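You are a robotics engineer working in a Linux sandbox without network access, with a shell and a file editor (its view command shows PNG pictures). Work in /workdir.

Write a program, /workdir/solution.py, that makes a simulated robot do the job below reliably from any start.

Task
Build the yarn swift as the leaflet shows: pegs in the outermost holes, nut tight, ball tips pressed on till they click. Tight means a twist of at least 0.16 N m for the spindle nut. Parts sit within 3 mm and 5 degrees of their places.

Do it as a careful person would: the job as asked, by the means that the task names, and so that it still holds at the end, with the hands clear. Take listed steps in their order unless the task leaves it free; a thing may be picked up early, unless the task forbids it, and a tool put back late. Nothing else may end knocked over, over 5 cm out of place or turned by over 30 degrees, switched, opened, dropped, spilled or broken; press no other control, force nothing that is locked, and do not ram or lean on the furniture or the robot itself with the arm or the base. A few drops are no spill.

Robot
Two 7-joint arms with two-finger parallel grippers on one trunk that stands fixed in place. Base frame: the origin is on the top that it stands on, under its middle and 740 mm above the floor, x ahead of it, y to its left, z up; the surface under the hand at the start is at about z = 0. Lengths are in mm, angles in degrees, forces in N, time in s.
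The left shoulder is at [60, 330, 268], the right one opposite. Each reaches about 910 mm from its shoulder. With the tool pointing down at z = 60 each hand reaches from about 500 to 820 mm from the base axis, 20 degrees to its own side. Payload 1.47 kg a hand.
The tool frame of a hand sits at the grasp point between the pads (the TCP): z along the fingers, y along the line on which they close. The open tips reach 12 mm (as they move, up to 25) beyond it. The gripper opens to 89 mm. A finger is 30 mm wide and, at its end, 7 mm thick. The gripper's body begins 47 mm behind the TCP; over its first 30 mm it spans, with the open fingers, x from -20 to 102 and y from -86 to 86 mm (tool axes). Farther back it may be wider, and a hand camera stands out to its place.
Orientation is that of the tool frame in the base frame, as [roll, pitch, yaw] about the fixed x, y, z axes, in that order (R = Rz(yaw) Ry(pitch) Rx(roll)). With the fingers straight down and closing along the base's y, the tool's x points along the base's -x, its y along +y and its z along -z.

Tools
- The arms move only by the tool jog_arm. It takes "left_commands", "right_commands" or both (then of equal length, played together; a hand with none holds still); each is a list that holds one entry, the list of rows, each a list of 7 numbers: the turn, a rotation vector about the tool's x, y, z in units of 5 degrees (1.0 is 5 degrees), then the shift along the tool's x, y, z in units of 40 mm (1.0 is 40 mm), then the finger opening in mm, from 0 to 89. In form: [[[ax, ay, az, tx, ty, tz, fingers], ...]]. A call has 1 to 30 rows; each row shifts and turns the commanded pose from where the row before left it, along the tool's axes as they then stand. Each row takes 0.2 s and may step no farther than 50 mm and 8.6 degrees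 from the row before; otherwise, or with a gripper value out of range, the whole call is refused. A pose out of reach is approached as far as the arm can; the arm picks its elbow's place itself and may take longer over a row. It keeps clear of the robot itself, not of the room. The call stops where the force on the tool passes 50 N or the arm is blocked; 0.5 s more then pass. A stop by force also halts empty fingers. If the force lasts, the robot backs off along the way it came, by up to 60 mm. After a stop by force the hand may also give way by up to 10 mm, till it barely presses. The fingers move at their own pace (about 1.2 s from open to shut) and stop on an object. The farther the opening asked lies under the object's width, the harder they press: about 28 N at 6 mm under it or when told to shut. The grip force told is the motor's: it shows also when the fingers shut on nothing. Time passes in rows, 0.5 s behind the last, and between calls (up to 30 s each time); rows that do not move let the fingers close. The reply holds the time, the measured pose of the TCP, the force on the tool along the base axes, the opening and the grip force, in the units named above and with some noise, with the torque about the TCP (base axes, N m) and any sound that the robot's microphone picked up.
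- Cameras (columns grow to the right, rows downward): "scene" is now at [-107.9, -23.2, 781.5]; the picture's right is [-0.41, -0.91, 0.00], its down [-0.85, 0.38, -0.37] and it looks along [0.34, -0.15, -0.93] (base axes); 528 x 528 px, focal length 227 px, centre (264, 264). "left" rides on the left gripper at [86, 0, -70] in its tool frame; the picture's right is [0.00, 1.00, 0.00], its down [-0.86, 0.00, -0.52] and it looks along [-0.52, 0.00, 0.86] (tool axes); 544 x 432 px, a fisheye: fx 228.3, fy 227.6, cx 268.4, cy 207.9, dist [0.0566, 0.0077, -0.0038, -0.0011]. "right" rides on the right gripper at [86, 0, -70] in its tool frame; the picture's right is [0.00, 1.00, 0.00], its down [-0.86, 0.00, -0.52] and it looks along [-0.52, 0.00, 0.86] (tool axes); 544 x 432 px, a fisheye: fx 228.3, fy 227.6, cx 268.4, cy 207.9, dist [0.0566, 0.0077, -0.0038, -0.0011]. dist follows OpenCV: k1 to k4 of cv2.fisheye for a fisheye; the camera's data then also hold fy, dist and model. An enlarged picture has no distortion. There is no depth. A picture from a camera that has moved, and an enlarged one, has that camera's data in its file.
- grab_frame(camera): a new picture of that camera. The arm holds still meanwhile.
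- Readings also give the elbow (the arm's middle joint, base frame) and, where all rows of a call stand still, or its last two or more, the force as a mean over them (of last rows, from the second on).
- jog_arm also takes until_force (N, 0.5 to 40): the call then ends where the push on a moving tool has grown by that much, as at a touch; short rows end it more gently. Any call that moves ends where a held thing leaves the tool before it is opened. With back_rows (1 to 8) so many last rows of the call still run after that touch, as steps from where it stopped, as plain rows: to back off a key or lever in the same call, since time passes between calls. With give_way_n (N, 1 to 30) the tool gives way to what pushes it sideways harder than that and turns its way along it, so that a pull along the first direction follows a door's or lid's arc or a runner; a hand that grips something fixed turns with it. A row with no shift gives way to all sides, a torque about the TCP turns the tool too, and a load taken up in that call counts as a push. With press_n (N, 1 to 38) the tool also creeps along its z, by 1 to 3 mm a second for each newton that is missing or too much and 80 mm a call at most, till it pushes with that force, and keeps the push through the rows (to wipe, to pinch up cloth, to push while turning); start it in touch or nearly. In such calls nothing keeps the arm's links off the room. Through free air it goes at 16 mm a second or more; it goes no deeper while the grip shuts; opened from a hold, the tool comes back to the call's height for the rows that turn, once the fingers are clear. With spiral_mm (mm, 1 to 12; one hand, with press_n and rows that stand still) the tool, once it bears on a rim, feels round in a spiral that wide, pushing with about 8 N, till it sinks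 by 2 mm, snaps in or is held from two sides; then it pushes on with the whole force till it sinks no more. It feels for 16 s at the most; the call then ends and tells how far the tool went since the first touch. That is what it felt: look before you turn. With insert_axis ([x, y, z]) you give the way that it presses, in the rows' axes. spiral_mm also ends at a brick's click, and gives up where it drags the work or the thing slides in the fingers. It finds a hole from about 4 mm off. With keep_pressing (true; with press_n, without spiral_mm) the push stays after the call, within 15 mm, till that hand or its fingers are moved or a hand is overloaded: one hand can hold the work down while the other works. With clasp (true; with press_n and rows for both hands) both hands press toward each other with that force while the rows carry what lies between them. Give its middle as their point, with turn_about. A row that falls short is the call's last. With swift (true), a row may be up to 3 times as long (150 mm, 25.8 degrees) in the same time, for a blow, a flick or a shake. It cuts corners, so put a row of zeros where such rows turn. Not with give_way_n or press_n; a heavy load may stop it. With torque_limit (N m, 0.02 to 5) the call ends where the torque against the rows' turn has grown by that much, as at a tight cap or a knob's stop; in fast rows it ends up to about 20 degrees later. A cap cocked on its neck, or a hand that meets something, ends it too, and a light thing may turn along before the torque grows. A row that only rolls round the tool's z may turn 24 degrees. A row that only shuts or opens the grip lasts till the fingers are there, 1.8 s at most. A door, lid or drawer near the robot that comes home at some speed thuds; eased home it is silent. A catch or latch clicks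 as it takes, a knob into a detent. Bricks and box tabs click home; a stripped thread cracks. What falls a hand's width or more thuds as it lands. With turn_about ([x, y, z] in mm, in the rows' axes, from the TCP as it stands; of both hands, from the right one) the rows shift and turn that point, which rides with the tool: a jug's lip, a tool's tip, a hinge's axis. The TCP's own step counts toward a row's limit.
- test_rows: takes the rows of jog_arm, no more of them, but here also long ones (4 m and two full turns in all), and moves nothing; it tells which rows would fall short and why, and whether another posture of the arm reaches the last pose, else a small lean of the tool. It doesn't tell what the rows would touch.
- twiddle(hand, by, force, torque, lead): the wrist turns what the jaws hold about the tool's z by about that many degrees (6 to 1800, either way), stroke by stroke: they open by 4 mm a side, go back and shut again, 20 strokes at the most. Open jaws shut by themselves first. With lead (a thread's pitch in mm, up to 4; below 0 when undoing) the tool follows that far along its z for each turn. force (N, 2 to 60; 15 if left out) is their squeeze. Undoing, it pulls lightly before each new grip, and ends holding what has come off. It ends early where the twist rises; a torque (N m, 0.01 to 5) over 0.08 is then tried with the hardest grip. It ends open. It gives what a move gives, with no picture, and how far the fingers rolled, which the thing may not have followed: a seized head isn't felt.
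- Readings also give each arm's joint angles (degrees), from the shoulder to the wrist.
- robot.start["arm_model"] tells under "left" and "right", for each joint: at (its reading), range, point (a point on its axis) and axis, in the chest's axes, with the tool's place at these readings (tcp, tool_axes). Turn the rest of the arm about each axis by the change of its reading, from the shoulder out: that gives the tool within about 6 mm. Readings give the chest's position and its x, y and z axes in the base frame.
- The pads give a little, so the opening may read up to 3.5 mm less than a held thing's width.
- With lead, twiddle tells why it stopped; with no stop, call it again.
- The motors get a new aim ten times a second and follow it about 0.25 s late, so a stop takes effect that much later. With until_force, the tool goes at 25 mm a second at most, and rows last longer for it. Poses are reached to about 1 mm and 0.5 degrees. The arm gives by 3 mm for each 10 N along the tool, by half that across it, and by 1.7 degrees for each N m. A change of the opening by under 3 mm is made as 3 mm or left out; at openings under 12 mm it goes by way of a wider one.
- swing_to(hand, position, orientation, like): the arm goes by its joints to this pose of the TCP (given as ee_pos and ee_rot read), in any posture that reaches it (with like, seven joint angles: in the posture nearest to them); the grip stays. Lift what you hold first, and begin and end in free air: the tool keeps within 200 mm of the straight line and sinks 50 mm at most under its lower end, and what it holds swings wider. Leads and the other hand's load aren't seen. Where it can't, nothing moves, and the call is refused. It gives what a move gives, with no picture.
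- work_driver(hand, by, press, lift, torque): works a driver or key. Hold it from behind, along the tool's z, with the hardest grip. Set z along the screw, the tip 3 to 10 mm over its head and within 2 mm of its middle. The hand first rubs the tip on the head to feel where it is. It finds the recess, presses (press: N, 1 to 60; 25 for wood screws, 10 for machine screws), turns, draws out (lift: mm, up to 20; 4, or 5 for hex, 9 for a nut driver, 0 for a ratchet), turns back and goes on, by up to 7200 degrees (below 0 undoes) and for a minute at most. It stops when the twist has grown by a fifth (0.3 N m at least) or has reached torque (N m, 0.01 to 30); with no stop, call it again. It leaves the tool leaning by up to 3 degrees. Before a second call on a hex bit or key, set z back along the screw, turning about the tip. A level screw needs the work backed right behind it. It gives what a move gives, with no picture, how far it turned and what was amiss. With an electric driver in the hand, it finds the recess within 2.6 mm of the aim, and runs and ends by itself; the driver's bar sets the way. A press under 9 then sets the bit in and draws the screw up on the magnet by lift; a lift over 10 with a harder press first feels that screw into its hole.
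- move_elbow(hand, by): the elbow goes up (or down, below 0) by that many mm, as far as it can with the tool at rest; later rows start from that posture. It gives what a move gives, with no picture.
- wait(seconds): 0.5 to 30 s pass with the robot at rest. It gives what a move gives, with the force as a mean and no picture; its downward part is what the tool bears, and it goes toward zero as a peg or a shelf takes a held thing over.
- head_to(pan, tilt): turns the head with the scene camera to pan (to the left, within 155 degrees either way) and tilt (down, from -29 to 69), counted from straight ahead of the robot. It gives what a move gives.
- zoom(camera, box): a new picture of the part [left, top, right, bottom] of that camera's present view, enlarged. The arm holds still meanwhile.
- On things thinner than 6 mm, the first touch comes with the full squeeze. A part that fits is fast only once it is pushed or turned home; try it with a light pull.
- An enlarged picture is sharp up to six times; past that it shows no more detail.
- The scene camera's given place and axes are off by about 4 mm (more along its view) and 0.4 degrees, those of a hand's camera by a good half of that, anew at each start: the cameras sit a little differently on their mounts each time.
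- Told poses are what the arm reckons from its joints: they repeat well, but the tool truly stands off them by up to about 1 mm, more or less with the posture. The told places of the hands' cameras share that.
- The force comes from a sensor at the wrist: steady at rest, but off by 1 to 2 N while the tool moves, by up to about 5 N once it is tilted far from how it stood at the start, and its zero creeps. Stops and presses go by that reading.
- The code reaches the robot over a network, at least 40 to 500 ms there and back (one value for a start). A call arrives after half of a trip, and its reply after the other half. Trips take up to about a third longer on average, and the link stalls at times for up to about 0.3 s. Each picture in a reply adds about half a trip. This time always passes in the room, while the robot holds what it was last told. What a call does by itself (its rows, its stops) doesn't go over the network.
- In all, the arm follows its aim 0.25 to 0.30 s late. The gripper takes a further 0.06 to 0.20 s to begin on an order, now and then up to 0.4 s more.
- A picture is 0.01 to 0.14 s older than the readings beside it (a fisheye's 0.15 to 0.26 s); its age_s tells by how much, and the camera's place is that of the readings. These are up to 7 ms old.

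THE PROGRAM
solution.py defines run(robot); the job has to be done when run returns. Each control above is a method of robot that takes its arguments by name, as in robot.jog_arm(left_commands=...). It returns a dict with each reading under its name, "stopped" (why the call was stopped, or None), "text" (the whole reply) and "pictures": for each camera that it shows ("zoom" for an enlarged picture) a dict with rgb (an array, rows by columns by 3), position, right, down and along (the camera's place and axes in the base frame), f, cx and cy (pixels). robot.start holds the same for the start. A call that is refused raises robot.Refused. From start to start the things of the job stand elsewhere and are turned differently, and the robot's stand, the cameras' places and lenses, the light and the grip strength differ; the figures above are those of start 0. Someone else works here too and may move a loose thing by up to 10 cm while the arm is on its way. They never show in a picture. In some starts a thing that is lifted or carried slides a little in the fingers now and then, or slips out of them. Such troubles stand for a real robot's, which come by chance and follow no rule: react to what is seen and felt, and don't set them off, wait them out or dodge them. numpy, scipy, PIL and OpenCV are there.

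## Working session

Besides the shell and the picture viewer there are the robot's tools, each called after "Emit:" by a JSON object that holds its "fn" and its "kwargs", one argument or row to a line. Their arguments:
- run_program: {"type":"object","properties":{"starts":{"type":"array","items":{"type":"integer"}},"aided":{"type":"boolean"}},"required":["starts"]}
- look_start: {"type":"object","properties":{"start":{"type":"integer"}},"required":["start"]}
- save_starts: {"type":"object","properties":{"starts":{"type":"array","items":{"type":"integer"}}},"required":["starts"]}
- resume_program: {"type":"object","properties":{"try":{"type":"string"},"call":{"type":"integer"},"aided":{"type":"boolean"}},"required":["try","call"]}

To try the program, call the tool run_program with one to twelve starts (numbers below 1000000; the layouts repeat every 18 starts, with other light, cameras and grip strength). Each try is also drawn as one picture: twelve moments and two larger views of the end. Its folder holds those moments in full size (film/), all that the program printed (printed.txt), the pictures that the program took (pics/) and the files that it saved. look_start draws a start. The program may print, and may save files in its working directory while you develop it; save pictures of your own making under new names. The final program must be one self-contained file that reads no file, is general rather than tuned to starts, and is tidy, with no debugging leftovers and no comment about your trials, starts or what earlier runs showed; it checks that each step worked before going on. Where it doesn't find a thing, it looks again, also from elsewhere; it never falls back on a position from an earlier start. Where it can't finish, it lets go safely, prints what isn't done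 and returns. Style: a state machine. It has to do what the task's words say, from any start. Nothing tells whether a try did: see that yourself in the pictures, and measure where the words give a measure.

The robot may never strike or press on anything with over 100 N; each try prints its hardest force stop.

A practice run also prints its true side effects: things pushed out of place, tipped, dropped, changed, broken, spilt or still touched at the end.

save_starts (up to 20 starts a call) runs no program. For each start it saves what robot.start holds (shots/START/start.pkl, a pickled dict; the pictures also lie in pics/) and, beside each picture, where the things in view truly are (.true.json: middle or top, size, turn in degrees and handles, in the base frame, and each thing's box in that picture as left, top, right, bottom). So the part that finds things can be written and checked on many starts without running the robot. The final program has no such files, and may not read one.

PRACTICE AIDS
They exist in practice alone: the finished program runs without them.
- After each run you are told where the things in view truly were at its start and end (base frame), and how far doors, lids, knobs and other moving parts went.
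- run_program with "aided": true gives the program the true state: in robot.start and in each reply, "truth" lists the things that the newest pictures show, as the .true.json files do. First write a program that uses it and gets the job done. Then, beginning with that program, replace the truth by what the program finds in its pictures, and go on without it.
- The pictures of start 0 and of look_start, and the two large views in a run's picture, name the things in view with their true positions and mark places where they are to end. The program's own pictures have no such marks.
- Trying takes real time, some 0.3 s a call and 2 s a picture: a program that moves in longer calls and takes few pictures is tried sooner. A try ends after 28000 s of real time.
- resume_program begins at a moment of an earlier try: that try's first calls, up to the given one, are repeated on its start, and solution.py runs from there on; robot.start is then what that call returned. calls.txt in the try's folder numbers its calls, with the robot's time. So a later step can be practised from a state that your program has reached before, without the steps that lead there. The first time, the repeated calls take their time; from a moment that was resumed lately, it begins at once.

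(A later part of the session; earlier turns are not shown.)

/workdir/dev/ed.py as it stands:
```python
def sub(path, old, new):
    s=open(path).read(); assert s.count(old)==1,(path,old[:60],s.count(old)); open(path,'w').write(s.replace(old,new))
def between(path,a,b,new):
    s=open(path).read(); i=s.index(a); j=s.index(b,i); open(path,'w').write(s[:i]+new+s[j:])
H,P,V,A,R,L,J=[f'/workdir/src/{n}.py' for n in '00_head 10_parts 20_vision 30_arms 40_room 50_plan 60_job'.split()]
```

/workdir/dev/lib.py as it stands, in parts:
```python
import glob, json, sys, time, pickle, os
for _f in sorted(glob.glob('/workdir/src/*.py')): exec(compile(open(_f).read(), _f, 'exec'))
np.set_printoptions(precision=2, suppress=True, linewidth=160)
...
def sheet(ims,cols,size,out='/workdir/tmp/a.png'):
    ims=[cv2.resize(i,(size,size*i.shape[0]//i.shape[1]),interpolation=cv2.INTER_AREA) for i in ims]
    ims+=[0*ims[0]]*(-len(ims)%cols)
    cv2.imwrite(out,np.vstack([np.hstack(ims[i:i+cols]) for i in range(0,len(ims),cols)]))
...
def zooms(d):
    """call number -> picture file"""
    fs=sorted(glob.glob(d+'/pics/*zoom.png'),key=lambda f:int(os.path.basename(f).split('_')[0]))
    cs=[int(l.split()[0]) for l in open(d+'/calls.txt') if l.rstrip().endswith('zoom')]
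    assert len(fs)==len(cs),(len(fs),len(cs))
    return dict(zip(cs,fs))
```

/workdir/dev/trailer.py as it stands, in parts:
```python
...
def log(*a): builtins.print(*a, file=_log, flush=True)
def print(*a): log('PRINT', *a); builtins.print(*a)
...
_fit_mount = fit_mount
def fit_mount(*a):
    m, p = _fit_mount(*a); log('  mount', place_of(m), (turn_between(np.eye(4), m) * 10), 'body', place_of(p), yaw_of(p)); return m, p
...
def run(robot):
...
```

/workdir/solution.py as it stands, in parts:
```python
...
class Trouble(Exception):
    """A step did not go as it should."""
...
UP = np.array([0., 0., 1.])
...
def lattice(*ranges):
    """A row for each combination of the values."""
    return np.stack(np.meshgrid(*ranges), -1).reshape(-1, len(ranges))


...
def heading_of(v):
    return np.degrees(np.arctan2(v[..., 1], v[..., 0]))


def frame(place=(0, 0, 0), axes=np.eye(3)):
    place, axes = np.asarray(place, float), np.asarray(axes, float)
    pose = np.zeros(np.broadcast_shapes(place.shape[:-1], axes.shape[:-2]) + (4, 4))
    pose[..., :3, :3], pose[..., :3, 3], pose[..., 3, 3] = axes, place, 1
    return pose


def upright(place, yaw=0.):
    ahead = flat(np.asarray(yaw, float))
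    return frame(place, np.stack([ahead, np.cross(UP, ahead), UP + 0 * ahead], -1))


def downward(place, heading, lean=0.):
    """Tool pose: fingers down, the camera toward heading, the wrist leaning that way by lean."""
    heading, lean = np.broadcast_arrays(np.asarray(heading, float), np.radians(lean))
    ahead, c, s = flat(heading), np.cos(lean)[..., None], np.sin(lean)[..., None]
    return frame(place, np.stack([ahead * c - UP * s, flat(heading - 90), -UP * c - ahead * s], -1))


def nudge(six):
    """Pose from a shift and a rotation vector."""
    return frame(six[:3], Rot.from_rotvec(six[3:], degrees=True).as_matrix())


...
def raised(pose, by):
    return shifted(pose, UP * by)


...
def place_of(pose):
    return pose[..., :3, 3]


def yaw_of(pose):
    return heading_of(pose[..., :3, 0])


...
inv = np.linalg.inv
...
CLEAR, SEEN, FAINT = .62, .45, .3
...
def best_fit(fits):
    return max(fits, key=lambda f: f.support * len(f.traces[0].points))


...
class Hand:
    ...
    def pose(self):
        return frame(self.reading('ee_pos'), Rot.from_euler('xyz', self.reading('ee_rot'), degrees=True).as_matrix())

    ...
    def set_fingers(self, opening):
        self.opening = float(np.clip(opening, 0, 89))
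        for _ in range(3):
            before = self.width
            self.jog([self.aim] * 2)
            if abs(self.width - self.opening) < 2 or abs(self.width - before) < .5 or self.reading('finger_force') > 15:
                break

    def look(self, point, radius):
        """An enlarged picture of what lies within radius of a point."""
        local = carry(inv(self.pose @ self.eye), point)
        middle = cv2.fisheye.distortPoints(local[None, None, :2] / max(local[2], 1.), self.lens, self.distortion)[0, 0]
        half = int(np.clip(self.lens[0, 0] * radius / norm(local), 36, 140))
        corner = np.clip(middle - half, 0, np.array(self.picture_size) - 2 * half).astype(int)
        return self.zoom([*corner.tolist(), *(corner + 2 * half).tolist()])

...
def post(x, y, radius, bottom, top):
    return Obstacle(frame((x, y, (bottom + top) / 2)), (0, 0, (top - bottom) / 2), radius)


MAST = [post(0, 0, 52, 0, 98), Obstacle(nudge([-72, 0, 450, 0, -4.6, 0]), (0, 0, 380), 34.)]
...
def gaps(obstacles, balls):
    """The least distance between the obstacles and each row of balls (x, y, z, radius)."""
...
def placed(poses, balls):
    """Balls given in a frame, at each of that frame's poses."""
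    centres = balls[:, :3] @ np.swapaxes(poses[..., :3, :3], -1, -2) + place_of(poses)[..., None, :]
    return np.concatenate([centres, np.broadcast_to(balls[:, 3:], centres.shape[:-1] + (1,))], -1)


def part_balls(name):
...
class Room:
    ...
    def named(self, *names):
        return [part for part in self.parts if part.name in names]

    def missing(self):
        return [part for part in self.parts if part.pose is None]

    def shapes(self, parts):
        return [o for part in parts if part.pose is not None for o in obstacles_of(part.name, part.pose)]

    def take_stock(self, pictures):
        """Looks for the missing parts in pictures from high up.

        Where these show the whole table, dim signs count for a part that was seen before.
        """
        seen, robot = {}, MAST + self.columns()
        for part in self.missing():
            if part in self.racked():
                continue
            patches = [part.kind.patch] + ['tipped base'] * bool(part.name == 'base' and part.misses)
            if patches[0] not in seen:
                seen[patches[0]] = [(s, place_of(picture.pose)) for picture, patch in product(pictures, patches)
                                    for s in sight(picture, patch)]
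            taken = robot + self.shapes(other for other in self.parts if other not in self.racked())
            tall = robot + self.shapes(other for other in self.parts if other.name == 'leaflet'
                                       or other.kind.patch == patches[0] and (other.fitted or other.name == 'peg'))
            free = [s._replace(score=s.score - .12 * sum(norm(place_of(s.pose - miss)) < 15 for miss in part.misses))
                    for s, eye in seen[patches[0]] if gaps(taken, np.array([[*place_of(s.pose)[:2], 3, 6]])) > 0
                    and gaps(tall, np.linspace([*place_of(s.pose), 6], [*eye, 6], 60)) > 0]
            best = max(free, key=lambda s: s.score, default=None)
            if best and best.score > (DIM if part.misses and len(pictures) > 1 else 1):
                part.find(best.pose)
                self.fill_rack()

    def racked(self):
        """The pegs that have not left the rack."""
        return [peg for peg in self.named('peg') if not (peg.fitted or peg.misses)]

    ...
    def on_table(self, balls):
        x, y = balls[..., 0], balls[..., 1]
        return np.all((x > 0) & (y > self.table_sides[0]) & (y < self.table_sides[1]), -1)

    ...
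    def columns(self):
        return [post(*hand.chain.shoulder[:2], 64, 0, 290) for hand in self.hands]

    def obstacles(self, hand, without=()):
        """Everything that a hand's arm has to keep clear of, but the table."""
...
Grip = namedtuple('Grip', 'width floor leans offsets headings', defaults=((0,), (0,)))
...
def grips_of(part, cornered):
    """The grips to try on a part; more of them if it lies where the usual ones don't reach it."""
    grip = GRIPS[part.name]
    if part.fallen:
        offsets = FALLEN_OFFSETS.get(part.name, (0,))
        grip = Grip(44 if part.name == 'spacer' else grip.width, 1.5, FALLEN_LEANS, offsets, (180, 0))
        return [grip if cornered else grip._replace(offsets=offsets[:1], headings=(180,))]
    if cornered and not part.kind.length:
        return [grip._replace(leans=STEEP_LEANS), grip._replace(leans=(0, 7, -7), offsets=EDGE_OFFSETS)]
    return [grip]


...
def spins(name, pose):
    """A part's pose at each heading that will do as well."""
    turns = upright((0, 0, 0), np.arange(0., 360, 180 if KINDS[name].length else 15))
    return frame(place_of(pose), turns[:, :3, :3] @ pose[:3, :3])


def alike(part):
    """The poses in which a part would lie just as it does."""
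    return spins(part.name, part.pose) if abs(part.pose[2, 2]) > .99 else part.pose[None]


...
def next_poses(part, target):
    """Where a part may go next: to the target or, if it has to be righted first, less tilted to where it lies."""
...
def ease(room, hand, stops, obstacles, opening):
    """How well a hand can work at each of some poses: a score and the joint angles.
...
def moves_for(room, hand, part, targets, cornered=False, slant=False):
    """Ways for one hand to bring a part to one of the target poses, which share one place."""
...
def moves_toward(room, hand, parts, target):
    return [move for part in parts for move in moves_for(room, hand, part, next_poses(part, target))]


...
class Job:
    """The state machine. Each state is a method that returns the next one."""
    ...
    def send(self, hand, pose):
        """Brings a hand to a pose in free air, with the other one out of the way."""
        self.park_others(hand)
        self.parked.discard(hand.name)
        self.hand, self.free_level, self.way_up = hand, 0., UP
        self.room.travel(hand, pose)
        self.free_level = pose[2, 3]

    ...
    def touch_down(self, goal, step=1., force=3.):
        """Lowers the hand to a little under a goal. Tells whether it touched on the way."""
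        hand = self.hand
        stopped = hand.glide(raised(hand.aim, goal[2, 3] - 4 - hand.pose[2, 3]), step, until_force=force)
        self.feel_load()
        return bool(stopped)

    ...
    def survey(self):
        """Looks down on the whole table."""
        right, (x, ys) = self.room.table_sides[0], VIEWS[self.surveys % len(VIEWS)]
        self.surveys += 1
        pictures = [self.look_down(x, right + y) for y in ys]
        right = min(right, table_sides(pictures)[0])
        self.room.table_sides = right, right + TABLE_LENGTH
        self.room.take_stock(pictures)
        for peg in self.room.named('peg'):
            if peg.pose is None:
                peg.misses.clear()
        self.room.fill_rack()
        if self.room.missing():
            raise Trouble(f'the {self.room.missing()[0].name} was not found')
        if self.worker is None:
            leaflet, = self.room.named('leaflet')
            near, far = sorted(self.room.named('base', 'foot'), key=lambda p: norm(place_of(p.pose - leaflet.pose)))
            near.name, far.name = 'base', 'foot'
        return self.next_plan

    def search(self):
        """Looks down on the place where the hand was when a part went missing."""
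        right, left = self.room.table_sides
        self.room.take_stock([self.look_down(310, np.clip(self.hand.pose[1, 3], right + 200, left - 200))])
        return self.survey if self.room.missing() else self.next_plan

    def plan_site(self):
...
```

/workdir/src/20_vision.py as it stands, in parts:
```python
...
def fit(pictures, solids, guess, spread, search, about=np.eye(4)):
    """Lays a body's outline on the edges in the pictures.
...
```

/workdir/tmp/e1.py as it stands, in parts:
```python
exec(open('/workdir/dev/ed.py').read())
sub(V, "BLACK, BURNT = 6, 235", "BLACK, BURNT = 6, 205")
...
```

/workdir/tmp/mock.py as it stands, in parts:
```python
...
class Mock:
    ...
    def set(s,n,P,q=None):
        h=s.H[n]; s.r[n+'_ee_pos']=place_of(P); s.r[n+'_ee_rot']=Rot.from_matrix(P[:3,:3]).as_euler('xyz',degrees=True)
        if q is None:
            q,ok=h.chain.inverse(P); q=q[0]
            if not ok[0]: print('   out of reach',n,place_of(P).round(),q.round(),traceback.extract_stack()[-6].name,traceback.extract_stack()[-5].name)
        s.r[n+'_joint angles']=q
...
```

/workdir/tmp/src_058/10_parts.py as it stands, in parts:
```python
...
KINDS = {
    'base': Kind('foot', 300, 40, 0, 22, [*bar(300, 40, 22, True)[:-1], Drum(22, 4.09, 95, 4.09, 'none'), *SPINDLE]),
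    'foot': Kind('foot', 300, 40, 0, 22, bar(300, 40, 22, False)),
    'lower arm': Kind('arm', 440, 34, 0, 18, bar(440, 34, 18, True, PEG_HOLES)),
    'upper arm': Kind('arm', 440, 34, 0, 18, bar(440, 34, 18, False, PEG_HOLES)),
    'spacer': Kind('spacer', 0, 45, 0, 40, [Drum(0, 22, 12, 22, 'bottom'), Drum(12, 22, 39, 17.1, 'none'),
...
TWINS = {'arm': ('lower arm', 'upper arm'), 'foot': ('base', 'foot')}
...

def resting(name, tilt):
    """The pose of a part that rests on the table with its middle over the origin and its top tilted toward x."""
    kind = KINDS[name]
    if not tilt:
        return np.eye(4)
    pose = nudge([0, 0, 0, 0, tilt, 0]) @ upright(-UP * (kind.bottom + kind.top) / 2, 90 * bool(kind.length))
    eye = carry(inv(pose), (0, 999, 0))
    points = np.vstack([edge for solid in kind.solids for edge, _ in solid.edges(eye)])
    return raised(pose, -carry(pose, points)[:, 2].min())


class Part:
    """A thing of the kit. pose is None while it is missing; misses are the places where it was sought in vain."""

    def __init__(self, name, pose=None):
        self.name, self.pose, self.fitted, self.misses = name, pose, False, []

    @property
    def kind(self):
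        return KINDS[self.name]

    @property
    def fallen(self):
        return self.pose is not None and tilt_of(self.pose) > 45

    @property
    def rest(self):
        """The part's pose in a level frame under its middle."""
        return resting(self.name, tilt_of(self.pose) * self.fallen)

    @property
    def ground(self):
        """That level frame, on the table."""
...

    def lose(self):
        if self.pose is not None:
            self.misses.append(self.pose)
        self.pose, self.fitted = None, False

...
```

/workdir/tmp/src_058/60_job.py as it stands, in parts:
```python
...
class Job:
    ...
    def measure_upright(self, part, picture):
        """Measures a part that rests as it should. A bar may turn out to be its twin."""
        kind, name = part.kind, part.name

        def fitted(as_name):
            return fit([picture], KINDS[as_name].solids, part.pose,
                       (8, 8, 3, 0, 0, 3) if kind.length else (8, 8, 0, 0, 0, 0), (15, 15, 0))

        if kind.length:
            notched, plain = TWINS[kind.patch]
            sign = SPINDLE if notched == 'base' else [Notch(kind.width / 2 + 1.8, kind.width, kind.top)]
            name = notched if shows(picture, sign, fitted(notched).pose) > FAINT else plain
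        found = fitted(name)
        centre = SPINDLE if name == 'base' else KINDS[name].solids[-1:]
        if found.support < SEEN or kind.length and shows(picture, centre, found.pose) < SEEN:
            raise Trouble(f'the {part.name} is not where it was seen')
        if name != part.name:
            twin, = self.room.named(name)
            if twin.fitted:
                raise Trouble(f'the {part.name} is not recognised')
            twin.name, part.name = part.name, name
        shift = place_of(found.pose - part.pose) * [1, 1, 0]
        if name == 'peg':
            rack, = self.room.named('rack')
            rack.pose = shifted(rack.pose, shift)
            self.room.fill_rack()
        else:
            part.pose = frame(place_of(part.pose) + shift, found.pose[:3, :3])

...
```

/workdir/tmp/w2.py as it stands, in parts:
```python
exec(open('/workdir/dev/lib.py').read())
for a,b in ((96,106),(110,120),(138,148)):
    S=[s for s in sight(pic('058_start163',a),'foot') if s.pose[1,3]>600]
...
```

```bash
cd /workdir && cat > tmp/ed1.py <<'E'
exec(open('/workdir/dev/ed.py').read())
sub(J,'''        kind, name = part.kind, part.name

        def fitted(as_name):
            return fit([picture], KINDS[as_name].solids, part.pose,
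                       (8, 8, 3, 0, 0, 3) if kind.length else (8, 8, 0, 0, 0, 0), (15, 15, 0))
''','''        kind, name = part.kind, part.name
        spread = (8, 8, 3, 0, 0, 3) if kind.length else (8, 8, 0, 0, 0, 0)
        search = (30 if kind.length and part.misses else 15, 15, 0)

        def fitted(as_name):
            return fit([picture], KINDS[as_name].solids, part.pose, spread, search)
''')
E
python3 tmp/ed1.py; sed -e 's#/workdir/src/\*.py#/workdir/tmp/src_058/*.py#' dev/lib.py > tmp/lib058.py; sed -e 's#dev/lib.py#tmp/lib058.py#' tmp/w2.py > tmp/w3.py; python3 tmp/w3.py | grep -A1 '^\['; cat tmp/mock.py | head -150
```

```text
[(1.2, array([ 88.32, 789.93,   0.  ]), 170.1), (0.76, array([288.45, 644.95,   0.  ]), 175.2)]
run guess [106.41 787.58   0.  ]
--
[(1.21, array([ 87.98, 790.08,   0.  ]), 170.1), (0.78, array([288.27, 645.4 ,   0.  ]), 175.3)]
run guess [105.48 787.54   0.  ]
--
[(1.23, array([ 87.08, 790.6 ,   0.  ]), 170.2)]
run guess [ 90.69 786.02   0.  ]
# kinematic stand-in for the robot, to shake out slips of the pen; injects random troubles
exec(open('dev/lib.py').read())
import traceback,random
class Mock:
    class Refused(Exception): pass
    def __init__(s,st,p): s.start=pickle.load(open(f'shots/{st}/start.pkl','rb')); s.r={k:v for k,v in s.start.items() if k!='pictures'}; s.p=p; s.n=0
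    def set(s,n,P,q=None):
        h=s.H[n]; s.r[n+'_ee_pos']=place_of(P); s.r[n+'_ee_rot']=Rot.from_matrix(P[:3,:3]).as_euler('xyz',degrees=True)
        if q is None:
            q,ok=h.chain.inverse(P); q=q[0]
            if not ok[0]: print('   out of reach',n,place_of(P).round(),q.round(),traceback.extract_stack()[-6].name,traceback.extract_stack()[-5].name)
        s.r[n+'_joint angles']=q
    def out(s,stopped=None,**k): s.n+=1; return dict(s.r,stopped=stopped,text='',**k)
    def swing_to(s,hand,position,orientation,like): s.set(hand,frame(position,Rot.from_euler('xyz',orientation,degrees=True).as_matrix()),np.array(like)); return s.out()
    def jog_arm(s,left_commands=None,right_commands=None,**o):
        n='left' if left_commands else 'right'; rows=np.array((left_commands or right_commands)[0]); assert 1<=len(rows)<=30
        P=s.H[n].aim
        for r in rows:
            assert norm(r[3:6])*40<=50 and norm(r[:3])*5<=8.6,r
            P=P@nudge([*(r[3:6]*40),*(r[:3]*5)])
        s.set(n,P); w=rows[-1,6]; j=s.job; who=[f.name for f in traceback.extract_stack()]
        if w>0: s.r[n+'_width'],s.r[n+'_finger_force']=w,0
        elif 'close_on_part' in who: s.r[n+'_width'],s.r[n+'_finger_force']=j.move.width-1,26
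        elif s.r[n+'_finger_force']<1 or s.H[n].load and random.random()<s.p/10: s.r[n+'_width'],s.r[n+'_finger_force']=0,20
        if 'tighten' in who: s.r[n+'_ft_torque']=[0,0,s.r[n+'_ft_torque'][2]+.05]
        return s.out('touch' if 'drag' in who and o.get('until_force')==3 else None)
    def twiddle(s,hand,**k): s.set(hand,s.job.move.put); s.r[hand+'_width'],s.r[hand+'_finger_force']=38,0; return s.out('tight')
    def zoom(s,camera,box):
        T=s.H[camera].pose@s.H[camera].eye
        return s.out(pictures={'zoom':dict(rgb=np.zeros((8,8,3)),position=place_of(T),right=T[:3,0],down=T[:3,1],along=T[:3,2],f=900,cx=272,cy=272)})
def mock(st,p=0,seed=0):
    global fit_rest,fit,shows,fit_mount,turn_of,best_fit,sight,table_sides
    random.seed(seed); truth=fake_room(st); m=Mock(st,p); job=Job.__new__(Job)
    table_sides=lambda pics:truth.table_sides
    job.__init__(m); m.H={h.name:h for h in job.hands}; m.job=job
    fit=lambda pics,sol,g,*a:Fit(g,.9 if random.random()>p else .1,[]); fit_mount=lambda a,b,g:(np.eye(4),g); turn_of=lambda a,b:random.uniform(-12,8)*(not job.squarings); best_fit=lambda f:next(iter(f))
    def fit_rest(pic,part):
        if part.fallen or getattr(part,'tossed',0)==len(part.misses): return Fit(part.pose,.9,[])
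        part.tossed=len(part.misses); t=random.choice(RESTS[part.name]); print('   tossed',part.name,t)
        return Fit(part.ground@upright((0,0,0),random.uniform(0,360)*(not part.kind.length))@resting(part.name,t),.9,[])
    def shows(pic,sol,pose): return .9 if not (isinstance(sol[0],Notch) or sol is SPINDLE) or job.part.name in('base','lower arm') else .1
    def sight(pic,kind): return [Sighting(1.3,q.pose) for q in truth.parts if q.kind.patch==kind!='peg']+[Sighting(1.3,upright((random.uniform(100,450),random.uniform(-500,400),0),random.uniform(0,360)))]*(kind=='peg')
    f=Push.__dict__.get('_f',Push.follow); Push._f=f
    def follow(s,poses):
        f(s,poses); s.force=max(0,(12-s.lead[2])*.9); s.height=max(s.lead[2]*1.0,0); s.drift=[0,0]
        if job.part.name=='ball' and s.force>12: s.hand.clicked=True
    Push.follow=follow
    job.run(job.survey); print(st,seed,'built',len(job.built),'calls',m.n,flush=True)
_travel=Room.travel
def travel(room,h,goal):
    q,ok=h.chain.inverse(goal); c=room.clearance(h,q,room.obstacles(h),gripper_balls(h.width))[0]
    if c<0: print('   tight goal %.0f'%c,h.name,place_of(goal).round(),traceback.extract_stack()[-3].name)
    _travel(room,h,goal)
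Room.travel=travel
if __name__=='__main__':
    for a in sys.argv[2:]: mock(int(a),float(sys.argv[1]),int(a))
```

```bash
cd /workdir && cat > tmp/ed2.py <<'E'
exec(open('/workdir/dev/ed.py').read())
sub(P,'''    @property
    def rest(self):
''','''    @property
    def propped(self):
        """Whether it is a loose bar that rests on another part."""
        return self.kind.patch in TWINS and not (self.fitted or self.fallen) and self.pose[2, 3] > PROPPED

    @property
    def rest(self):
''')
sub(P,'''

def resting(name, tilt):''','''# A bar whose middle is higher over the table than this rests on something.
PROPPED = 3.


def resting(name, tilt):''')
sub(P,'''    def lose(self):
''','''    def may_rest_on(self, other):
        """A foot that has strayed may lie on an arm, and an arm on a foot."""
        return bool(self.misses) and {self.kind.patch, other.kind.patch} == set(TWINS)

    def lose(self):
''')
sub(V,'''def fit_mount(''','''def fit_propped(pictures, part):
    """The fit of a bar that may rest on other parts, rolled or sloping."""
    kind, middle, spread = part.kind, frame(UP * part.kind.top / 2), (8, 8, 8, 10, 3, 3)
    fits = []
    for roll, slope in lattice(range(-30, 31, 15), range(-12, 13, 3)):
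        height = max(9., kind.length / 2 * math.sin(math.radians(abs(slope))))
        guess = part.ground @ middle @ nudge([0, 0, height, roll, slope, 0]) @ inv(middle)
        fits.append(fit(pictures, kind.solids, guess, spread, (0, 20, 12), middle))
    return fit(pictures, kind.solids, best_fit(fits).pose, spread, (30, 0, 0), middle)


def fit_mount(''')
sub(R,'''            taken = robot + self.shapes(other for other in self.parts if other not in self.racked())
''','''            taken = robot + self.shapes(other for other in self.parts
                                        if other not in self.racked() and not part.may_rest_on(other))
''')
sub(R,'''    def racked(self):
''','''    def jumbled(self):
        """The carried bars that have strayed and now touch other parts."""
        return [part for part in self.named('foot', *TWINS['arm']) if part.misses and not part.fitted
                and gaps(self.shapes(set(self.parts) - {part}), placed(part.pose, part_balls(part.name))) < 10]

    def racked(self):
''')
sub(L,'''    if cornered and not part.kind.length:
''','''    if part.propped:
        return [Grip(grip.width, part.kind.top / 2, (0,), (34, 50, 66), (180, 0))]
    if cornered and not part.kind.length:
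''')
sub(L,'''    return spins(part.name, part.pose) if abs(part.pose[2, 2]) > .99 else part.pose[None]
''','''    on_side = part.fallen and part.pose[2, 2] > -.99
    return part.pose[None] if on_side else part.pose @ spins(part.name, np.eye(4))
''')
sub(L,'''    return [move for part in parts for move in moves_for(room, hand, part, next_poses(part, target))]
''','''    """The ways to bring one of the parts on. A propped bar has none; it is first laid flat elsewhere."""
    return [move for part in parts if not part.propped
            for move in moves_for(room, hand, part, next_poses(part, target))]
''')
sub(J,'''            near.name, far.name = 'base', 'foot'
        return self.next_plan
''','''            near.name, far.name = 'base', 'foot'
        return self.inspect
''')
sub(J,'''        return self.survey if self.room.missing() else self.next_plan
''','''        return self.survey if self.room.missing() else self.inspect

    def inspect(self):
        """Measures from three sides each bar that has strayed against other parts, as it may rest on them."""
        for part in self.room.jumbled():
            hand, middle, pictures = self.worker, place_of(part.ground), []
            for turn in (-110, 0, 110):
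                with suppress(Trouble):
                    self.send(hand, downward(middle + UP * 180, heading_of(middle - hand.chain.shoulder) + turn))
                    pictures.append(hand.look(middle + UP * 25, 110))
            if len(pictures) > 1:
                found = fit_propped(pictures, part)
                part.pose = found.pose if found.support > FAINT and found.pose[2, 3] > PROPPED else part.ground
        return self.next_plan
''')
E
python3 tmp/ed2.py; sed -n 128,142p src/10_parts.py; grep -n "^import inspect" dev/trailer.py
cat > tmp/e_059.py <<'E'


def _run(robot):
    import random
    random.seed(int(robot.start['pictures']['scene']['rgb'].sum()))
    job = Job(robot); done = set()
    _bring = Job.bring; _tick = Job.tick_off; second = random.choice([4, 5])
    def bring(s):
        n = len(s.built); h = s.hand; room = s.room
        if n in (1, second) and n not in done and not s.aside:
            done.add(n)
            for attempt in range(3000):
                under = random.choice(room.named('lower arm', 'upper arm') if n == 1 else room.named('base', 'foot') + room.named('upper arm') * 2 * (n == 4))
                if attempt % 300 == 0: parallel = random.random() < .5
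                side = random.choice([-1, 1]); w = under.kind.width / 2
                if parallel: P = under.pose @ upright((random.uniform(-1, 1) * (100 if under.kind.patch == 'arm' else 260), side * (w + random.uniform(3, 12)), under.kind.top), random.uniform(-2, 2) + random.choice([0, 180]))
                else: P = under.pose @ upright((random.uniform(-.42, .42) * under.kind.length, 0, under.kind.top), random.uniform(0, 360)) @ frame((random.uniform(-120, 120), 0, 0))
                T = P @ inv(h.load_pose); own = placed(P, part_balls(s.part.name))
                tall = MAST + room.columns() + room.shapes(p for p in room.parts if p.kind.patch not in TWINS) + [post(*place_of(s.built[0].pose)[:2], 30, 0, 120)]
                if n == 5: tall += room.shapes(s.built[4:5]); own = np.vstack([own, own + [0, 0, 45, 0]])
                if gaps(tall, own) < 15 or not room.on_table(own - [30, 0, 0, 0]): continue
                if ease(room, h, [T[None], raised(T, 70)[None]], room.obstacles(h, without=room.named('foot', 'upper arm') + [under] * (under.name != 'base')), 60)[0][0] < 0: continue
                try: s.send(h, raised(T, 90))
                except Trouble: continue
                h.move(raised(T, 15)); s.touch_down(T, 2, 4)
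                log('EXP laid', s.part.name, 'on', under.name, parallel, place_of(P), yaw_of(P)); h.set_fingers(80); h.load = None
                raise Trouble('released')
        return _bring(s)
    def tick_off(s):
        r = _tick(s)
        if len(s.built) > second: print('experiment done'); return s.finish
        return r
    Job.bring = bring; Job.tick_off = tick_off
    job.run(job.survey)
E
python3 tmp/mock.py 0.02 17 2>&1 | tail -5; python3 dev/build.py dev && cat tmp/e_059.py >> solution.py && python3 -c "compile(open('solution.py').read(),'s','exec')"
```

```text
       *['washer'] * 2, *['ball'] * 4, *['peg'] * 4)
# Bars that look alike from afar; the first has its notch up.
TWINS = {'arm': ('lower arm', 'upper arm'), 'foot': ('base', 'foot')}
# The tilts at which a part can come to rest on the table.
RESTS = {'base': (0, 90), 'spacer': (0, 100, 180), 'nut': (0, 90, 180), 'ball': (0, 112, 145, 180), 'peg': (94.5,)}
# A bar whose middle is higher over the table than this rests on something.
PROPPED = 3.


def resting(name, tilt):
    """The pose of a part that rests on the table with its middle over the origin and its top tilted toward x."""
    kind = KINDS[name]
    if not tilt:
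        return np.eye(4)
    pose = nudge([0, 0, 0, 0, tilt, 0]) @ upright(-UP * (kind.bottom + kind.top) / 2, 90 * bool(kind.length))
64:import inspect, re
The yarn swift is built.
17 17 built 16 calls 694
```

Emit:
{"fn": "run_program", "kwargs": {
  "starts": [0,1,2,3,4,5,6,7]
}}

```text
start 0: the program ran to its end; ended at 588 s after 313 calls; force stops 0; side effects: none; picture: runs/061_start0/film.png
truly, at the start (base frame, mm): 
truly, at the end (base frame, mm): swift base middle [294.0, -223.0, 58.0], turned -28.0 degrees; cross foot middle [250.0, 108.0, 29.0], turned -7.0 degrees; spacer column middle [348.0, -568.0, 20.0], turned -126.0 degrees; bearing ring middle [103.0, -674.0, 4.0], turned -82.0 degrees; bearing ring middle [231.0, -664.0, 4.0], turned -95.0 degrees; swift arm middle [308.0, 73.0, 9.0], turned -6.0 degrees; swift arm middle [217.0, 157.0, 9.0], turned 1.0 degrees; yarn peg middle [58.0, -463.0, 64.0], turned -100.0 degrees; yarn peg middle [112.0, -473.0, 64.0], turned -100.0 degrees; yarn peg middle [166.0, -483.0, 64.0], turned -100.0 degrees; yarn peg middle [220.0, -492.0, 64.0], turned -100.0 degrees; spindle nut middle [148.0, -729.0, 8.0], turned 11.0 degrees; ball tip middle [51.0, -611.0, 12.0], turned 34.0 degrees; ball tip middle [128.0, -624.0, 12.0], turned 16.0 degrees; ball tip middle [158.0, -557.0, 12.0], turned 13.0 degrees; ball tip middle [282.0, -567.0, 12.0], turned -9.0 degrees
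released
the foot is not where it was seen
the foot is not where it was seen
the foot was not found
the foot was not found
the foot is not where it was seen
the foot was not found
the foot was not found
the foot was not found
the foot was not found
the foot is not where it was seen
the foot was not found
Not done: foot, spacer, washer, lower arm, upper arm, washer, nut, peg, peg, peg, peg, ball, ball, ball, ball

start 1: the program ran to its end; ended at 799 s after 393 calls; force stops 0; side effects: none; picture: runs/061_start1/film.png
truly, at the start (base frame, mm): 
truly, at the end (base frame, mm): 
the left hand was stopped: stopped in row 5 (left hand): the held thing left the tool; the commanded pose is now the measured one
released
released
the lower arm was not found
the lower arm was not found
the lower arm was not found
the lower arm was not found
the lower arm was not found
the lower arm was not found
the lower arm was not found
the lower arm was not found
the lower arm was not found
the lower arm was not found
the lower arm was not found
Not done: lower arm, upper arm, washer, nut, peg, peg, peg, peg, ball, ball, ball, ball

start 2: the program ran to its end; ended at 667 s after 345 calls; force stops 0; side effects: none; picture: runs/061_start2/film.png
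truly, at the start (base frame, mm): 
truly, at the end (base frame, mm): swift base middle [306.0, -272.0, 58.0], turned -128.0 degrees; cross foot middle [306.0, -272.0, 11.0], turned 142.0 degrees; spacer column middle [306.0, -272.0, 42.0], turned -13.0 degrees; bearing ring middle [225.0, -636.0, 4.0], turned -111.0 degrees; swift arm middle [306.0, -273.0, 79.0], turned 52.0 degrees; swift arm middle [299.0, 32.0, 9.0], turned 1.0 degrees; yarn peg middle [101.0, -518.0, 64.0], turned -81.0 degrees; yarn peg middle [156.0, -509.0, 64.0], turned -81.0 degrees; yarn peg middle [210.0, -501.0, 64.0], turned -81.0 degrees; yarn peg middle [264.0, -493.0, 64.0], turned -81.0 degrees; spindle nut middle [79.0, -805.0, 8.0], turned 7.0 degrees; ball tip middle [4.0, -589.0, 12.0], turned -1.0 degrees; ball tip middle [277.0, -582.0, 12.0], turned 7.0 degrees; ball tip middle [206.0, -735.0, 12.0], turned 8.0 degrees; ball tip middle [351.0, -650.0, 12.0], turned 25.0 degrees
released
the right hand was stopped: stopped in row 9 (right hand): the held thing left the tool; the commanded pose is now the measured one
released
the right arm was stopped: stopped (right hand): the held thing left the tool; the commanded pose is now the measured one
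experiment done
The yarn swift is built.

start 3: the program ran to its end; ended at 936 s after 369 calls; force stops 0; side effects: none; picture: runs/061_start3/film.png
truly, at the start (base frame, mm): 
truly, at the end (base frame, mm): swift base middle [299.0, 368.0, 58.0], turned -37.0 degrees; cross foot middle [200.0, 656.0, 21.0], turned -175.0 degrees; spacer column middle [291.0, -207.0, 20.0], turned -109.0 degrees; bearing ring middle [124.0, -172.0, 4.0], turned -97.0 degrees; bearing ring middle [179.0, -190.0, 4.0], turned -81.0 degrees; swift arm middle [274.0, 557.0, 9.0], turned -1.0 degrees; swift arm middle [297.0, 633.0, 9.0], turned 5.0 degrees; yarn peg middle [114.0, 53.0, 64.0], turned -76.0 degrees; yarn peg middle [167.0, 66.0, 64.0], turned -76.0 degrees; yarn peg middle [220.0, 80.0, 64.0], turned -76.0 degrees; yarn peg middle [273.0, 94.0, 64.0], turned -76.0 degrees; spindle nut middle [30.0, -172.0, 8.0], turned 9.0 degrees; ball tip middle [194.0, -34.0, 12.0], turned -5.0 degrees; ball tip middle [245.0, -35.0, 12.0], turned -37.0 degrees; ball tip middle [82.0, -95.0, 12.0], turned 13.0 degrees; ball tip middle [384.0, -90.0, 12.0], turned 21.0 degrees
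released
the foot is not where it was seen
the foot is not where it was seen
the foot is not where it was seen
the foot is not where it was seen
the foot is not where it was seen
the foot is not where it was seen
the foot is not where it was seen
the foot is not where it was seen
the foot is not where it was seen
the foot is not where it was seen
the foot is not where it was seen
Not done: foot, spacer, washer, lower arm, upper arm, washer, nut, peg, peg, peg, peg, ball, ball, ball, ball

start 4: the program ran to its end; ended at 1094 s after 476 calls; force stops 0; side effects: none; picture: runs/061_start4/film.png
truly, at the start (base frame, mm): 
truly, at the end (base frame, mm): swift base middle [272.0, -310.0, 58.0], turned -131.0 degrees; cross foot middle [369.0, 67.0, 21.0], turned 1.0 degrees; spacer column middle [353.0, -776.0, 20.0], turned -63.0 degrees; bearing ring middle [42.0, -720.0, 4.0], turned -92.0 degrees; bearing ring middle [206.0, -787.0, 4.0], turned -119.0 degrees; swift arm middle [286.0, -44.0, 9.0], turned -2.0 degrees; swift arm middle [290.0, 34.0, 9.0], turned 1.0 degrees; yarn peg middle [30.0, -522.0, 64.0], turned -124.0 degrees; yarn peg middle [75.0, -553.0, 64.0], turned -124.0 degrees; yarn peg middle [121.0, -584.0, 64.0], turned -124.0 degrees; yarn peg middle [166.0, -615.0, 64.0], turned -124.0 degrees; spindle nut middle [84.0, -787.0, 8.0], turned 35.0 degrees; ball tip middle [-17.0, -695.0, 12.0], turned -8.0 degrees; ball tip middle [245.0, -641.0, 12.0], turned -1.0 degrees; ball tip middle [169.0, -691.0, 12.0], turned 3.0 degrees; ball tip middle [409.0, -670.0, 12.0], turned 17.0 degrees
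released
the foot is not where it was seen
the foot is not where it was seen
the foot is not where it was seen
the foot is not where it was seen
the foot is not where it was seen
the foot is not where it was seen
the foot is not where it was seen
the foot is not where it was seen
the foot is not where it was seen
the foot is not where it was seen
the fingers did not close on the foot
Not done: foot, spacer, washer, lower arm, upper arm, washer, nut, peg, peg, peg, peg, ball, ball, ball, ball

start 5: the program ran to its end; ended at 614 s after 307 calls; force stops 0; side effects: none; picture: runs/061_start5/film.png
truly, at the start (base frame, mm): 
truly, at the end (base frame, mm): swift base middle [289.0, 287.0, 58.0], turned -142.0 degrees; cross foot middle [289.0, 287.0, 11.0], turned 128.0 degrees; spacer column middle [290.0, 287.0, 42.0], turned -23.0 degrees; bearing ring middle [126.0, -182.0, 4.0], turned -89.0 degrees; bearing ring middle [289.0, 287.0, 66.0], turned -21.0 degrees; swift arm middle [289.0, 287.0, 79.0], turned 38.0 degrees; swift arm middle [289.0, 288.0, 79.0], turned -52.0 degrees; yarn peg middle [115.0, 90.0, 64.0], turned -88.0 degrees; yarn peg middle [170.0, 91.0, 64.0], turned -88.0 degrees; yarn peg middle [225.0, 93.0, 64.0], turned -88.0 degrees; yarn peg middle [280.0, 94.0, 64.0], turned -88.0 degrees; spindle nut middle [61.0, -143.0, 8.0], turned 8.0 degrees; ball tip middle [95.0, 28.0, 12.0], turned 17.0 degrees; ball tip middle [185.0, -43.0, 12.0], turned -36.0 degrees; ball tip middle [147.0, 11.0, 12.0], turned 36.0 degrees; ball tip middle [399.0, 24.0, 12.0], turned 8.0 degrees
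released
released
the left arm was stopped: stopped (left hand): the held thing left the tool; the commanded pose is now the measured one
experiment done
The yarn swift is built.

start 6: the program ran to its end; ended at 676 s after 360 calls; force stops 0; side effects: none; picture: runs/061_start6/film.png
truly, at the start (base frame, mm): 
truly, at the end (base frame, mm): swift base middle [272.0, -299.0, 58.0], turned -126.0 degrees; cross foot middle [358.0, -8.0, 29.0], turned 177.0 degrees; spacer column middle [350.0, -742.0, 20.0], turned -117.0 degrees; bearing ring middle [71.0, -769.0, 4.0], turned -100.0 degrees; bearing ring middle [250.0, -791.0, 4.0], turned -79.0 degrees; swift arm middle [280.0, -82.0, 9.0], turned 9.0 degrees; swift arm middle [306.0, 19.0, 9.0], turned -2.0 degrees; yarn peg middle [133.0, -563.0, 64.0], turned -99.0 degrees; yarn peg middle [188.0, -572.0, 64.0], turned -99.0 degrees; yarn peg middle [242.0, -580.0, 64.0], turned -99.0 degrees; yarn peg middle [296.0, -589.0, 64.0], turned -99.0 degrees; spindle nut middle [161.0, -813.0, 8.0], turned -37.0 degrees; ball tip middle [37.0, -582.0, 12.0], turned -11.0 degrees; ball tip middle [67.0, -669.0, 12.0], turned -31.0 degrees; ball tip middle [175.0, -718.0, 12.0], turned -12.0 degrees; ball tip middle [241.0, -665.0, 12.0], turned -17.0 degrees
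released
the foot is not where it was seen
the foot is not where it was seen
the foot is not where it was seen
the fingers did not close on the foot
the foot is not where it was seen
the foot was not found
the foot is not where it was seen
the foot was not found
the foot was not found
the foot was not found
the foot was not found
Not done: foot, spacer, washer, lower arm, upper arm, washer, nut, peg, peg, peg, peg, ball, ball, ball, ball

start 7: the program ran to its end; ended at 630 s after 308 calls; force stops 0; side effects: none; picture: runs/061_start7/film.png
truly, at the start (base frame, mm): 
truly, at the end (base frame, mm): 
released
released
experiment done
The yarn swift is built.
```

```bash
cd /workdir; for s in 0 3 4 6; do echo == $s; grep -v "^  [0-9]" runs/061_start$s/log.txt | awk '/EXP/{f=1} f' | awk '/fit_propped/{last=$0; n++; next} {if(n){print last, "(" n ")"; n=0}; print}' | grep -v "PRINT\|locate\|turn_of\|STATE recover\|STATE measure_swift" | head -24 | cut -c1-170; done
```

```text
== 0
EXP laid foot on lower arm True [252.1 107.4  18. ] -6.714868778395382
STATE search call 63 built 1 
STATE survey call 68 built 1 
STATE inspect call 80 built 1 
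  fit 63 fit_propped sup 0.27 n 327 at [370.8  67.4   3.9] d [3.9 0.  0.1] [ 0.  0. -0.] (46)
  fit 64 best_fit sup 0.97 n 42 at [ 294.4 -223.6    0. ] d [0.3 0.1 0. ] [0. 0. 0.]
  fit 65 best_fit sup 0.97 n 42 at [ 294.4 -223.6    0. ] d [0.3 0.1 0. ] [0. 0. 0.]
  fit 66 best_fit sup 0.97 n 42 at [ 294.4 -223.6    0. ] d [0.3 0.1 0. ] [0. 0. 0.]
STATE choose call 92 built 1 
STATE approach call 92 built 1 foot
  fit 68 fitted sup 0.28 n 316 at [383.3  67.4  -9. ] d [-5.9 -1.4 -9. ] [ 0.   0.  -0.1]
  shows 0.00
  fit 69 fitted sup 0.38 n 169 at [367.9  68.8  -8.8] d [ 9.6 -1.4 -8.8] [ 0.   0.  -0.1]
TROUBLE the foot is not where it was seen
STATE search call 97 built 1 
STATE survey call 103 built 1 
STATE inspect call 115 built 1 
  fit 115 fit_propped sup 0.37 n 319 at [282.9 148.6   5. ] d [-12.2  -0.    0.1] [-0.1  0.  -0. ] (46)
  fit 116 best_fit sup 0.91 n 42 at [ 294.3 -223.6    0. ] d [-0. -0.  0.] [0. 0. 0.]
  fit 117 best_fit sup 0.91 n 42 at [ 294.3 -223.6    0. ] d [-0. -0.  0.] [0. 0. 0.]
  fit 118 best_fit sup 0.91 n 42 at [ 294.3 -223.6    0. ] d [-0. -0.  0.] [0. 0. 0.]
STATE choose call 127 built 1 
STATE approach call 129 built 1 foot
  fit 120 fitted sup 0.00 n 0 at [282.9 148.6   5. ] d [0. 0. 0.] [0. 0. 0.]
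== 3
EXP laid foot on lower arm True [198.6 648.   18. ] -176.1714282729551
STATE search call 58 built 1 
STATE survey call 60 built 1 
STATE inspect call 72 built 1 
  fit 63 fit_propped sup 0.31 n 316 at [344.4 548.9  -2.5] d [ 3.9  0.1 -0.1] [0.1 0.1 0. ] (46)
  fit 64 best_fit sup 0.96 n 42 at [299.2 367.6   0. ] d [0.2 0.2 0. ] [0. 0. 0.]
  fit 65 best_fit sup 0.96 n 42 at [299.2 367.6   0. ] d [0.2 0.2 0. ] [0. 0. 0.]
  fit 66 best_fit sup 0.96 n 42 at [299.2 367.6   0. ] d [0.2 0.2 0. ] [0. 0. 0.]
STATE choose call 82 built 1 
STATE approach call 82 built 1 foot
  fit 68 fitted sup 0.16 n 342 at [367.2 552.7  -2.5] d [23.1 -7.1 -2.5] [ 0.   0.  -0.3]
  shows 0.00
  fit 69 fitted sup 0.39 n 173 at [344.1 553.1  -3.2] d [-0.  -6.9 -3.2] [ 0.   0.  -0.3]
TROUBLE the foot is not where it was seen
STATE search call 87 built 1 
STATE survey call 89 built 1 
STATE inspect call 100 built 1 
  fit 115 fit_propped sup 0.42 n 335 at [368.4 635.1  -8.8] d [ 0. -0.  0.] [ 0. -0. -0.] (46)
  fit 116 best_fit sup 0.96 n 42 at [298.9 367.5   0. ] d [-0.1 -0.2  0. ] [0. 0. 0.]
  fit 117 best_fit sup 0.96 n 42 at [298.9 367.5   0. ] d [-0.1 -0.2  0. ] [0. 0. 0.]
  fit 118 best_fit sup 0.96 n 42 at [298.9 367.5   0. ] d [-0.1 -0.2  0. ] [0. 0. 0.]
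STATE choose call 110 built 1 
STATE approach call 110 built 1 foot
  fit 120 fitted sup 0.30 n 291 at [374.6 642.8  11.7] d [ 5.3  9.6 11.7] [0.  0.  0.1]
== 4
EXP laid foot on lower arm True [368.6  60.   18. ] 1.4257470799365242
STATE search call 61 built 1 
STATE survey call 67 built 1 
STATE inspect call 81 built 1 
  fit 63 fit_propped sup 0.83 n 325 at [369.   59.8  11.5] d [ 0. -0.  0.] [ 0. -0. -0.] (46)
  fit 64 best_fit sup 0.92 n 42 at [ 272.  -310.3    0. ] d [-0.2  0.1  0. ] [0. 0. 0.]
  fit 65 best_fit sup 0.92 n 42 at [ 272.  -310.3    0. ] d [-0.2  0.1  0. ] [0. 0. 0.]
  fit 66 best_fit sup 0.91 n 42 at [ 272.  -310.3    0. ] d [-0.2  0.1  0. ] [0. 0. 0.]
STATE choose call 95 built 1 
STATE approach call 96 built 1 foot
  fit 68 fitted sup 0.58 n 253 at [366.7  60.3  12.6] d [-2.3 -0.3  1.1] [-0.  0.  0.]
  shows 0.00
  fit 69 fitted sup 0.92 n 183 at [369.3  60.4  12.7] d [ 0.3 -0.3  1.3] [-0. -0. -0.]
  shows 0.00
TROUBLE the foot is not where it was seen
STATE search call 103 built 1 
STATE survey call 109 built 1 
STATE inspect call 122 built 1 
  fit 115 fit_propped sup 0.25 n 320 at [210.7 -45.5  -8.7] d [1.3 0.  0. ] [ 0.1  0.  -0. ] (46)
  fit 116 best_fit sup 0.90 n 42 at [ 271.9 -310.2    0. ] d [ 0.1 -0.2  0. ] [0. 0. 0.]
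  fit 117 best_fit sup 0.90 n 42 at [ 271.9 -310.2    0. ] d [ 0.1 -0.2  0. ] [0. 0. 0.]
  fit 118 best_fit sup 0.88 n 42 at [ 271.9 -310.2    0. ] d [ 0.1 -0.2  0. ] [0. 0. 0.]
STATE choose call 135 built 1 
STATE approach call 135 built 1 foot
== 6
EXP laid foot on upper arm True [359.8  -6.9  18. ] 177.17008352389433
STATE search call 67 built 1 
STATE survey call 69 built 1 
STATE inspect call 82 built 1 
  fit 63 fit_propped sup 0.45 n 330 at [211.9 -93.4  -2. ] d [-0.1 -0.  -0. ] [-0. -0.  0.] (46)
  fit 64 best_fit sup 0.97 n 42 at [ 271.4 -299.5    0. ] d [ 0.6 -0.1  0. ] [0. 0. 0.]
  fit 65 best_fit sup 0.97 n 42 at [ 271.4 -299.5    0. ] d [ 0.6 -0.1  0. ] [0. 0. 0.]
  fit 66 best_fit sup 0.97 n 42 at [ 271.4 -299.5    0. ] d [ 0.6 -0.1  0. ] [0. 0. 0.]
STATE choose call 95 built 1 
STATE approach call 95 built 1 foot
  fit 68 fitted sup 0.18 n 349 at [211.4 -91.8  -8.7] d [ 0.8  0.5 -8.7] [ 0.   0.  -0.3]
  shows 0.00
  fit 69 fitted sup 0.43 n 177 at [210.6 -92.1  -7.1] d [-0.   0.3 -7.1] [ 0.   0.  -0.3]
TROUBLE the foot is not where it was seen
STATE search call 100 built 1 
STATE survey call 102 built 1 
STATE inspect call 114 built 1 
  fit 115 fit_propped sup 0.30 n 303 at [213.8  17.9  -2.2] d [-5.9 -0.  -0. ] [-0.  0. -0.] (46)
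  fit 116 best_fit sup 0.96 n 42 at [ 270.9 -299.     0. ] d [-0.1 -0.7  0. ] [0. 0. 0.]
  fit 117 best_fit sup 0.96 n 42 at [ 270.9 -299.     0. ] d [-0.1 -0.7  0. ] [0. 0. 0.]
  fit 118 best_fit sup 0.95 n 42 at [ 270.9 -299.     0. ] d [-0.1 -0.7  0. ] [0. 0. 0.]
STATE choose call 127 built 1 
STATE approach call 127 built 1 foot
  fit 120 fitted sup 0.22 n 320 at [200.4  20.1  -7.8] d [ 8.6 -2.1 -7.8] [0.  0.  0.8]
```

```bash
cd /workdir && cat > tmp/w4.py <<'E'
exec(open('/workdir/dev/lib.py').read())
ims=[]
for s in range(8):
    d=f'/workdir/runs/061_start{s}'; Z=zooms(d); L=open(d+'/log.txt').read().split('\n')
    for i,l in enumerate(L):
        if l.startswith('EXP'):
            c=int(next(x for x in L[i:] if x.startswith('STATE search')).split()[3]); k=min(z for z in Z if z>c)
            im=cv2.imread(Z[k]); cv2.putText(im,f'{s} {k}',(4,22),0,.8,(0,255,255),2); ims.append(im)
sheet(ims,4,400)
E
python3 tmp/w4.py
```

```text
(no output)
```

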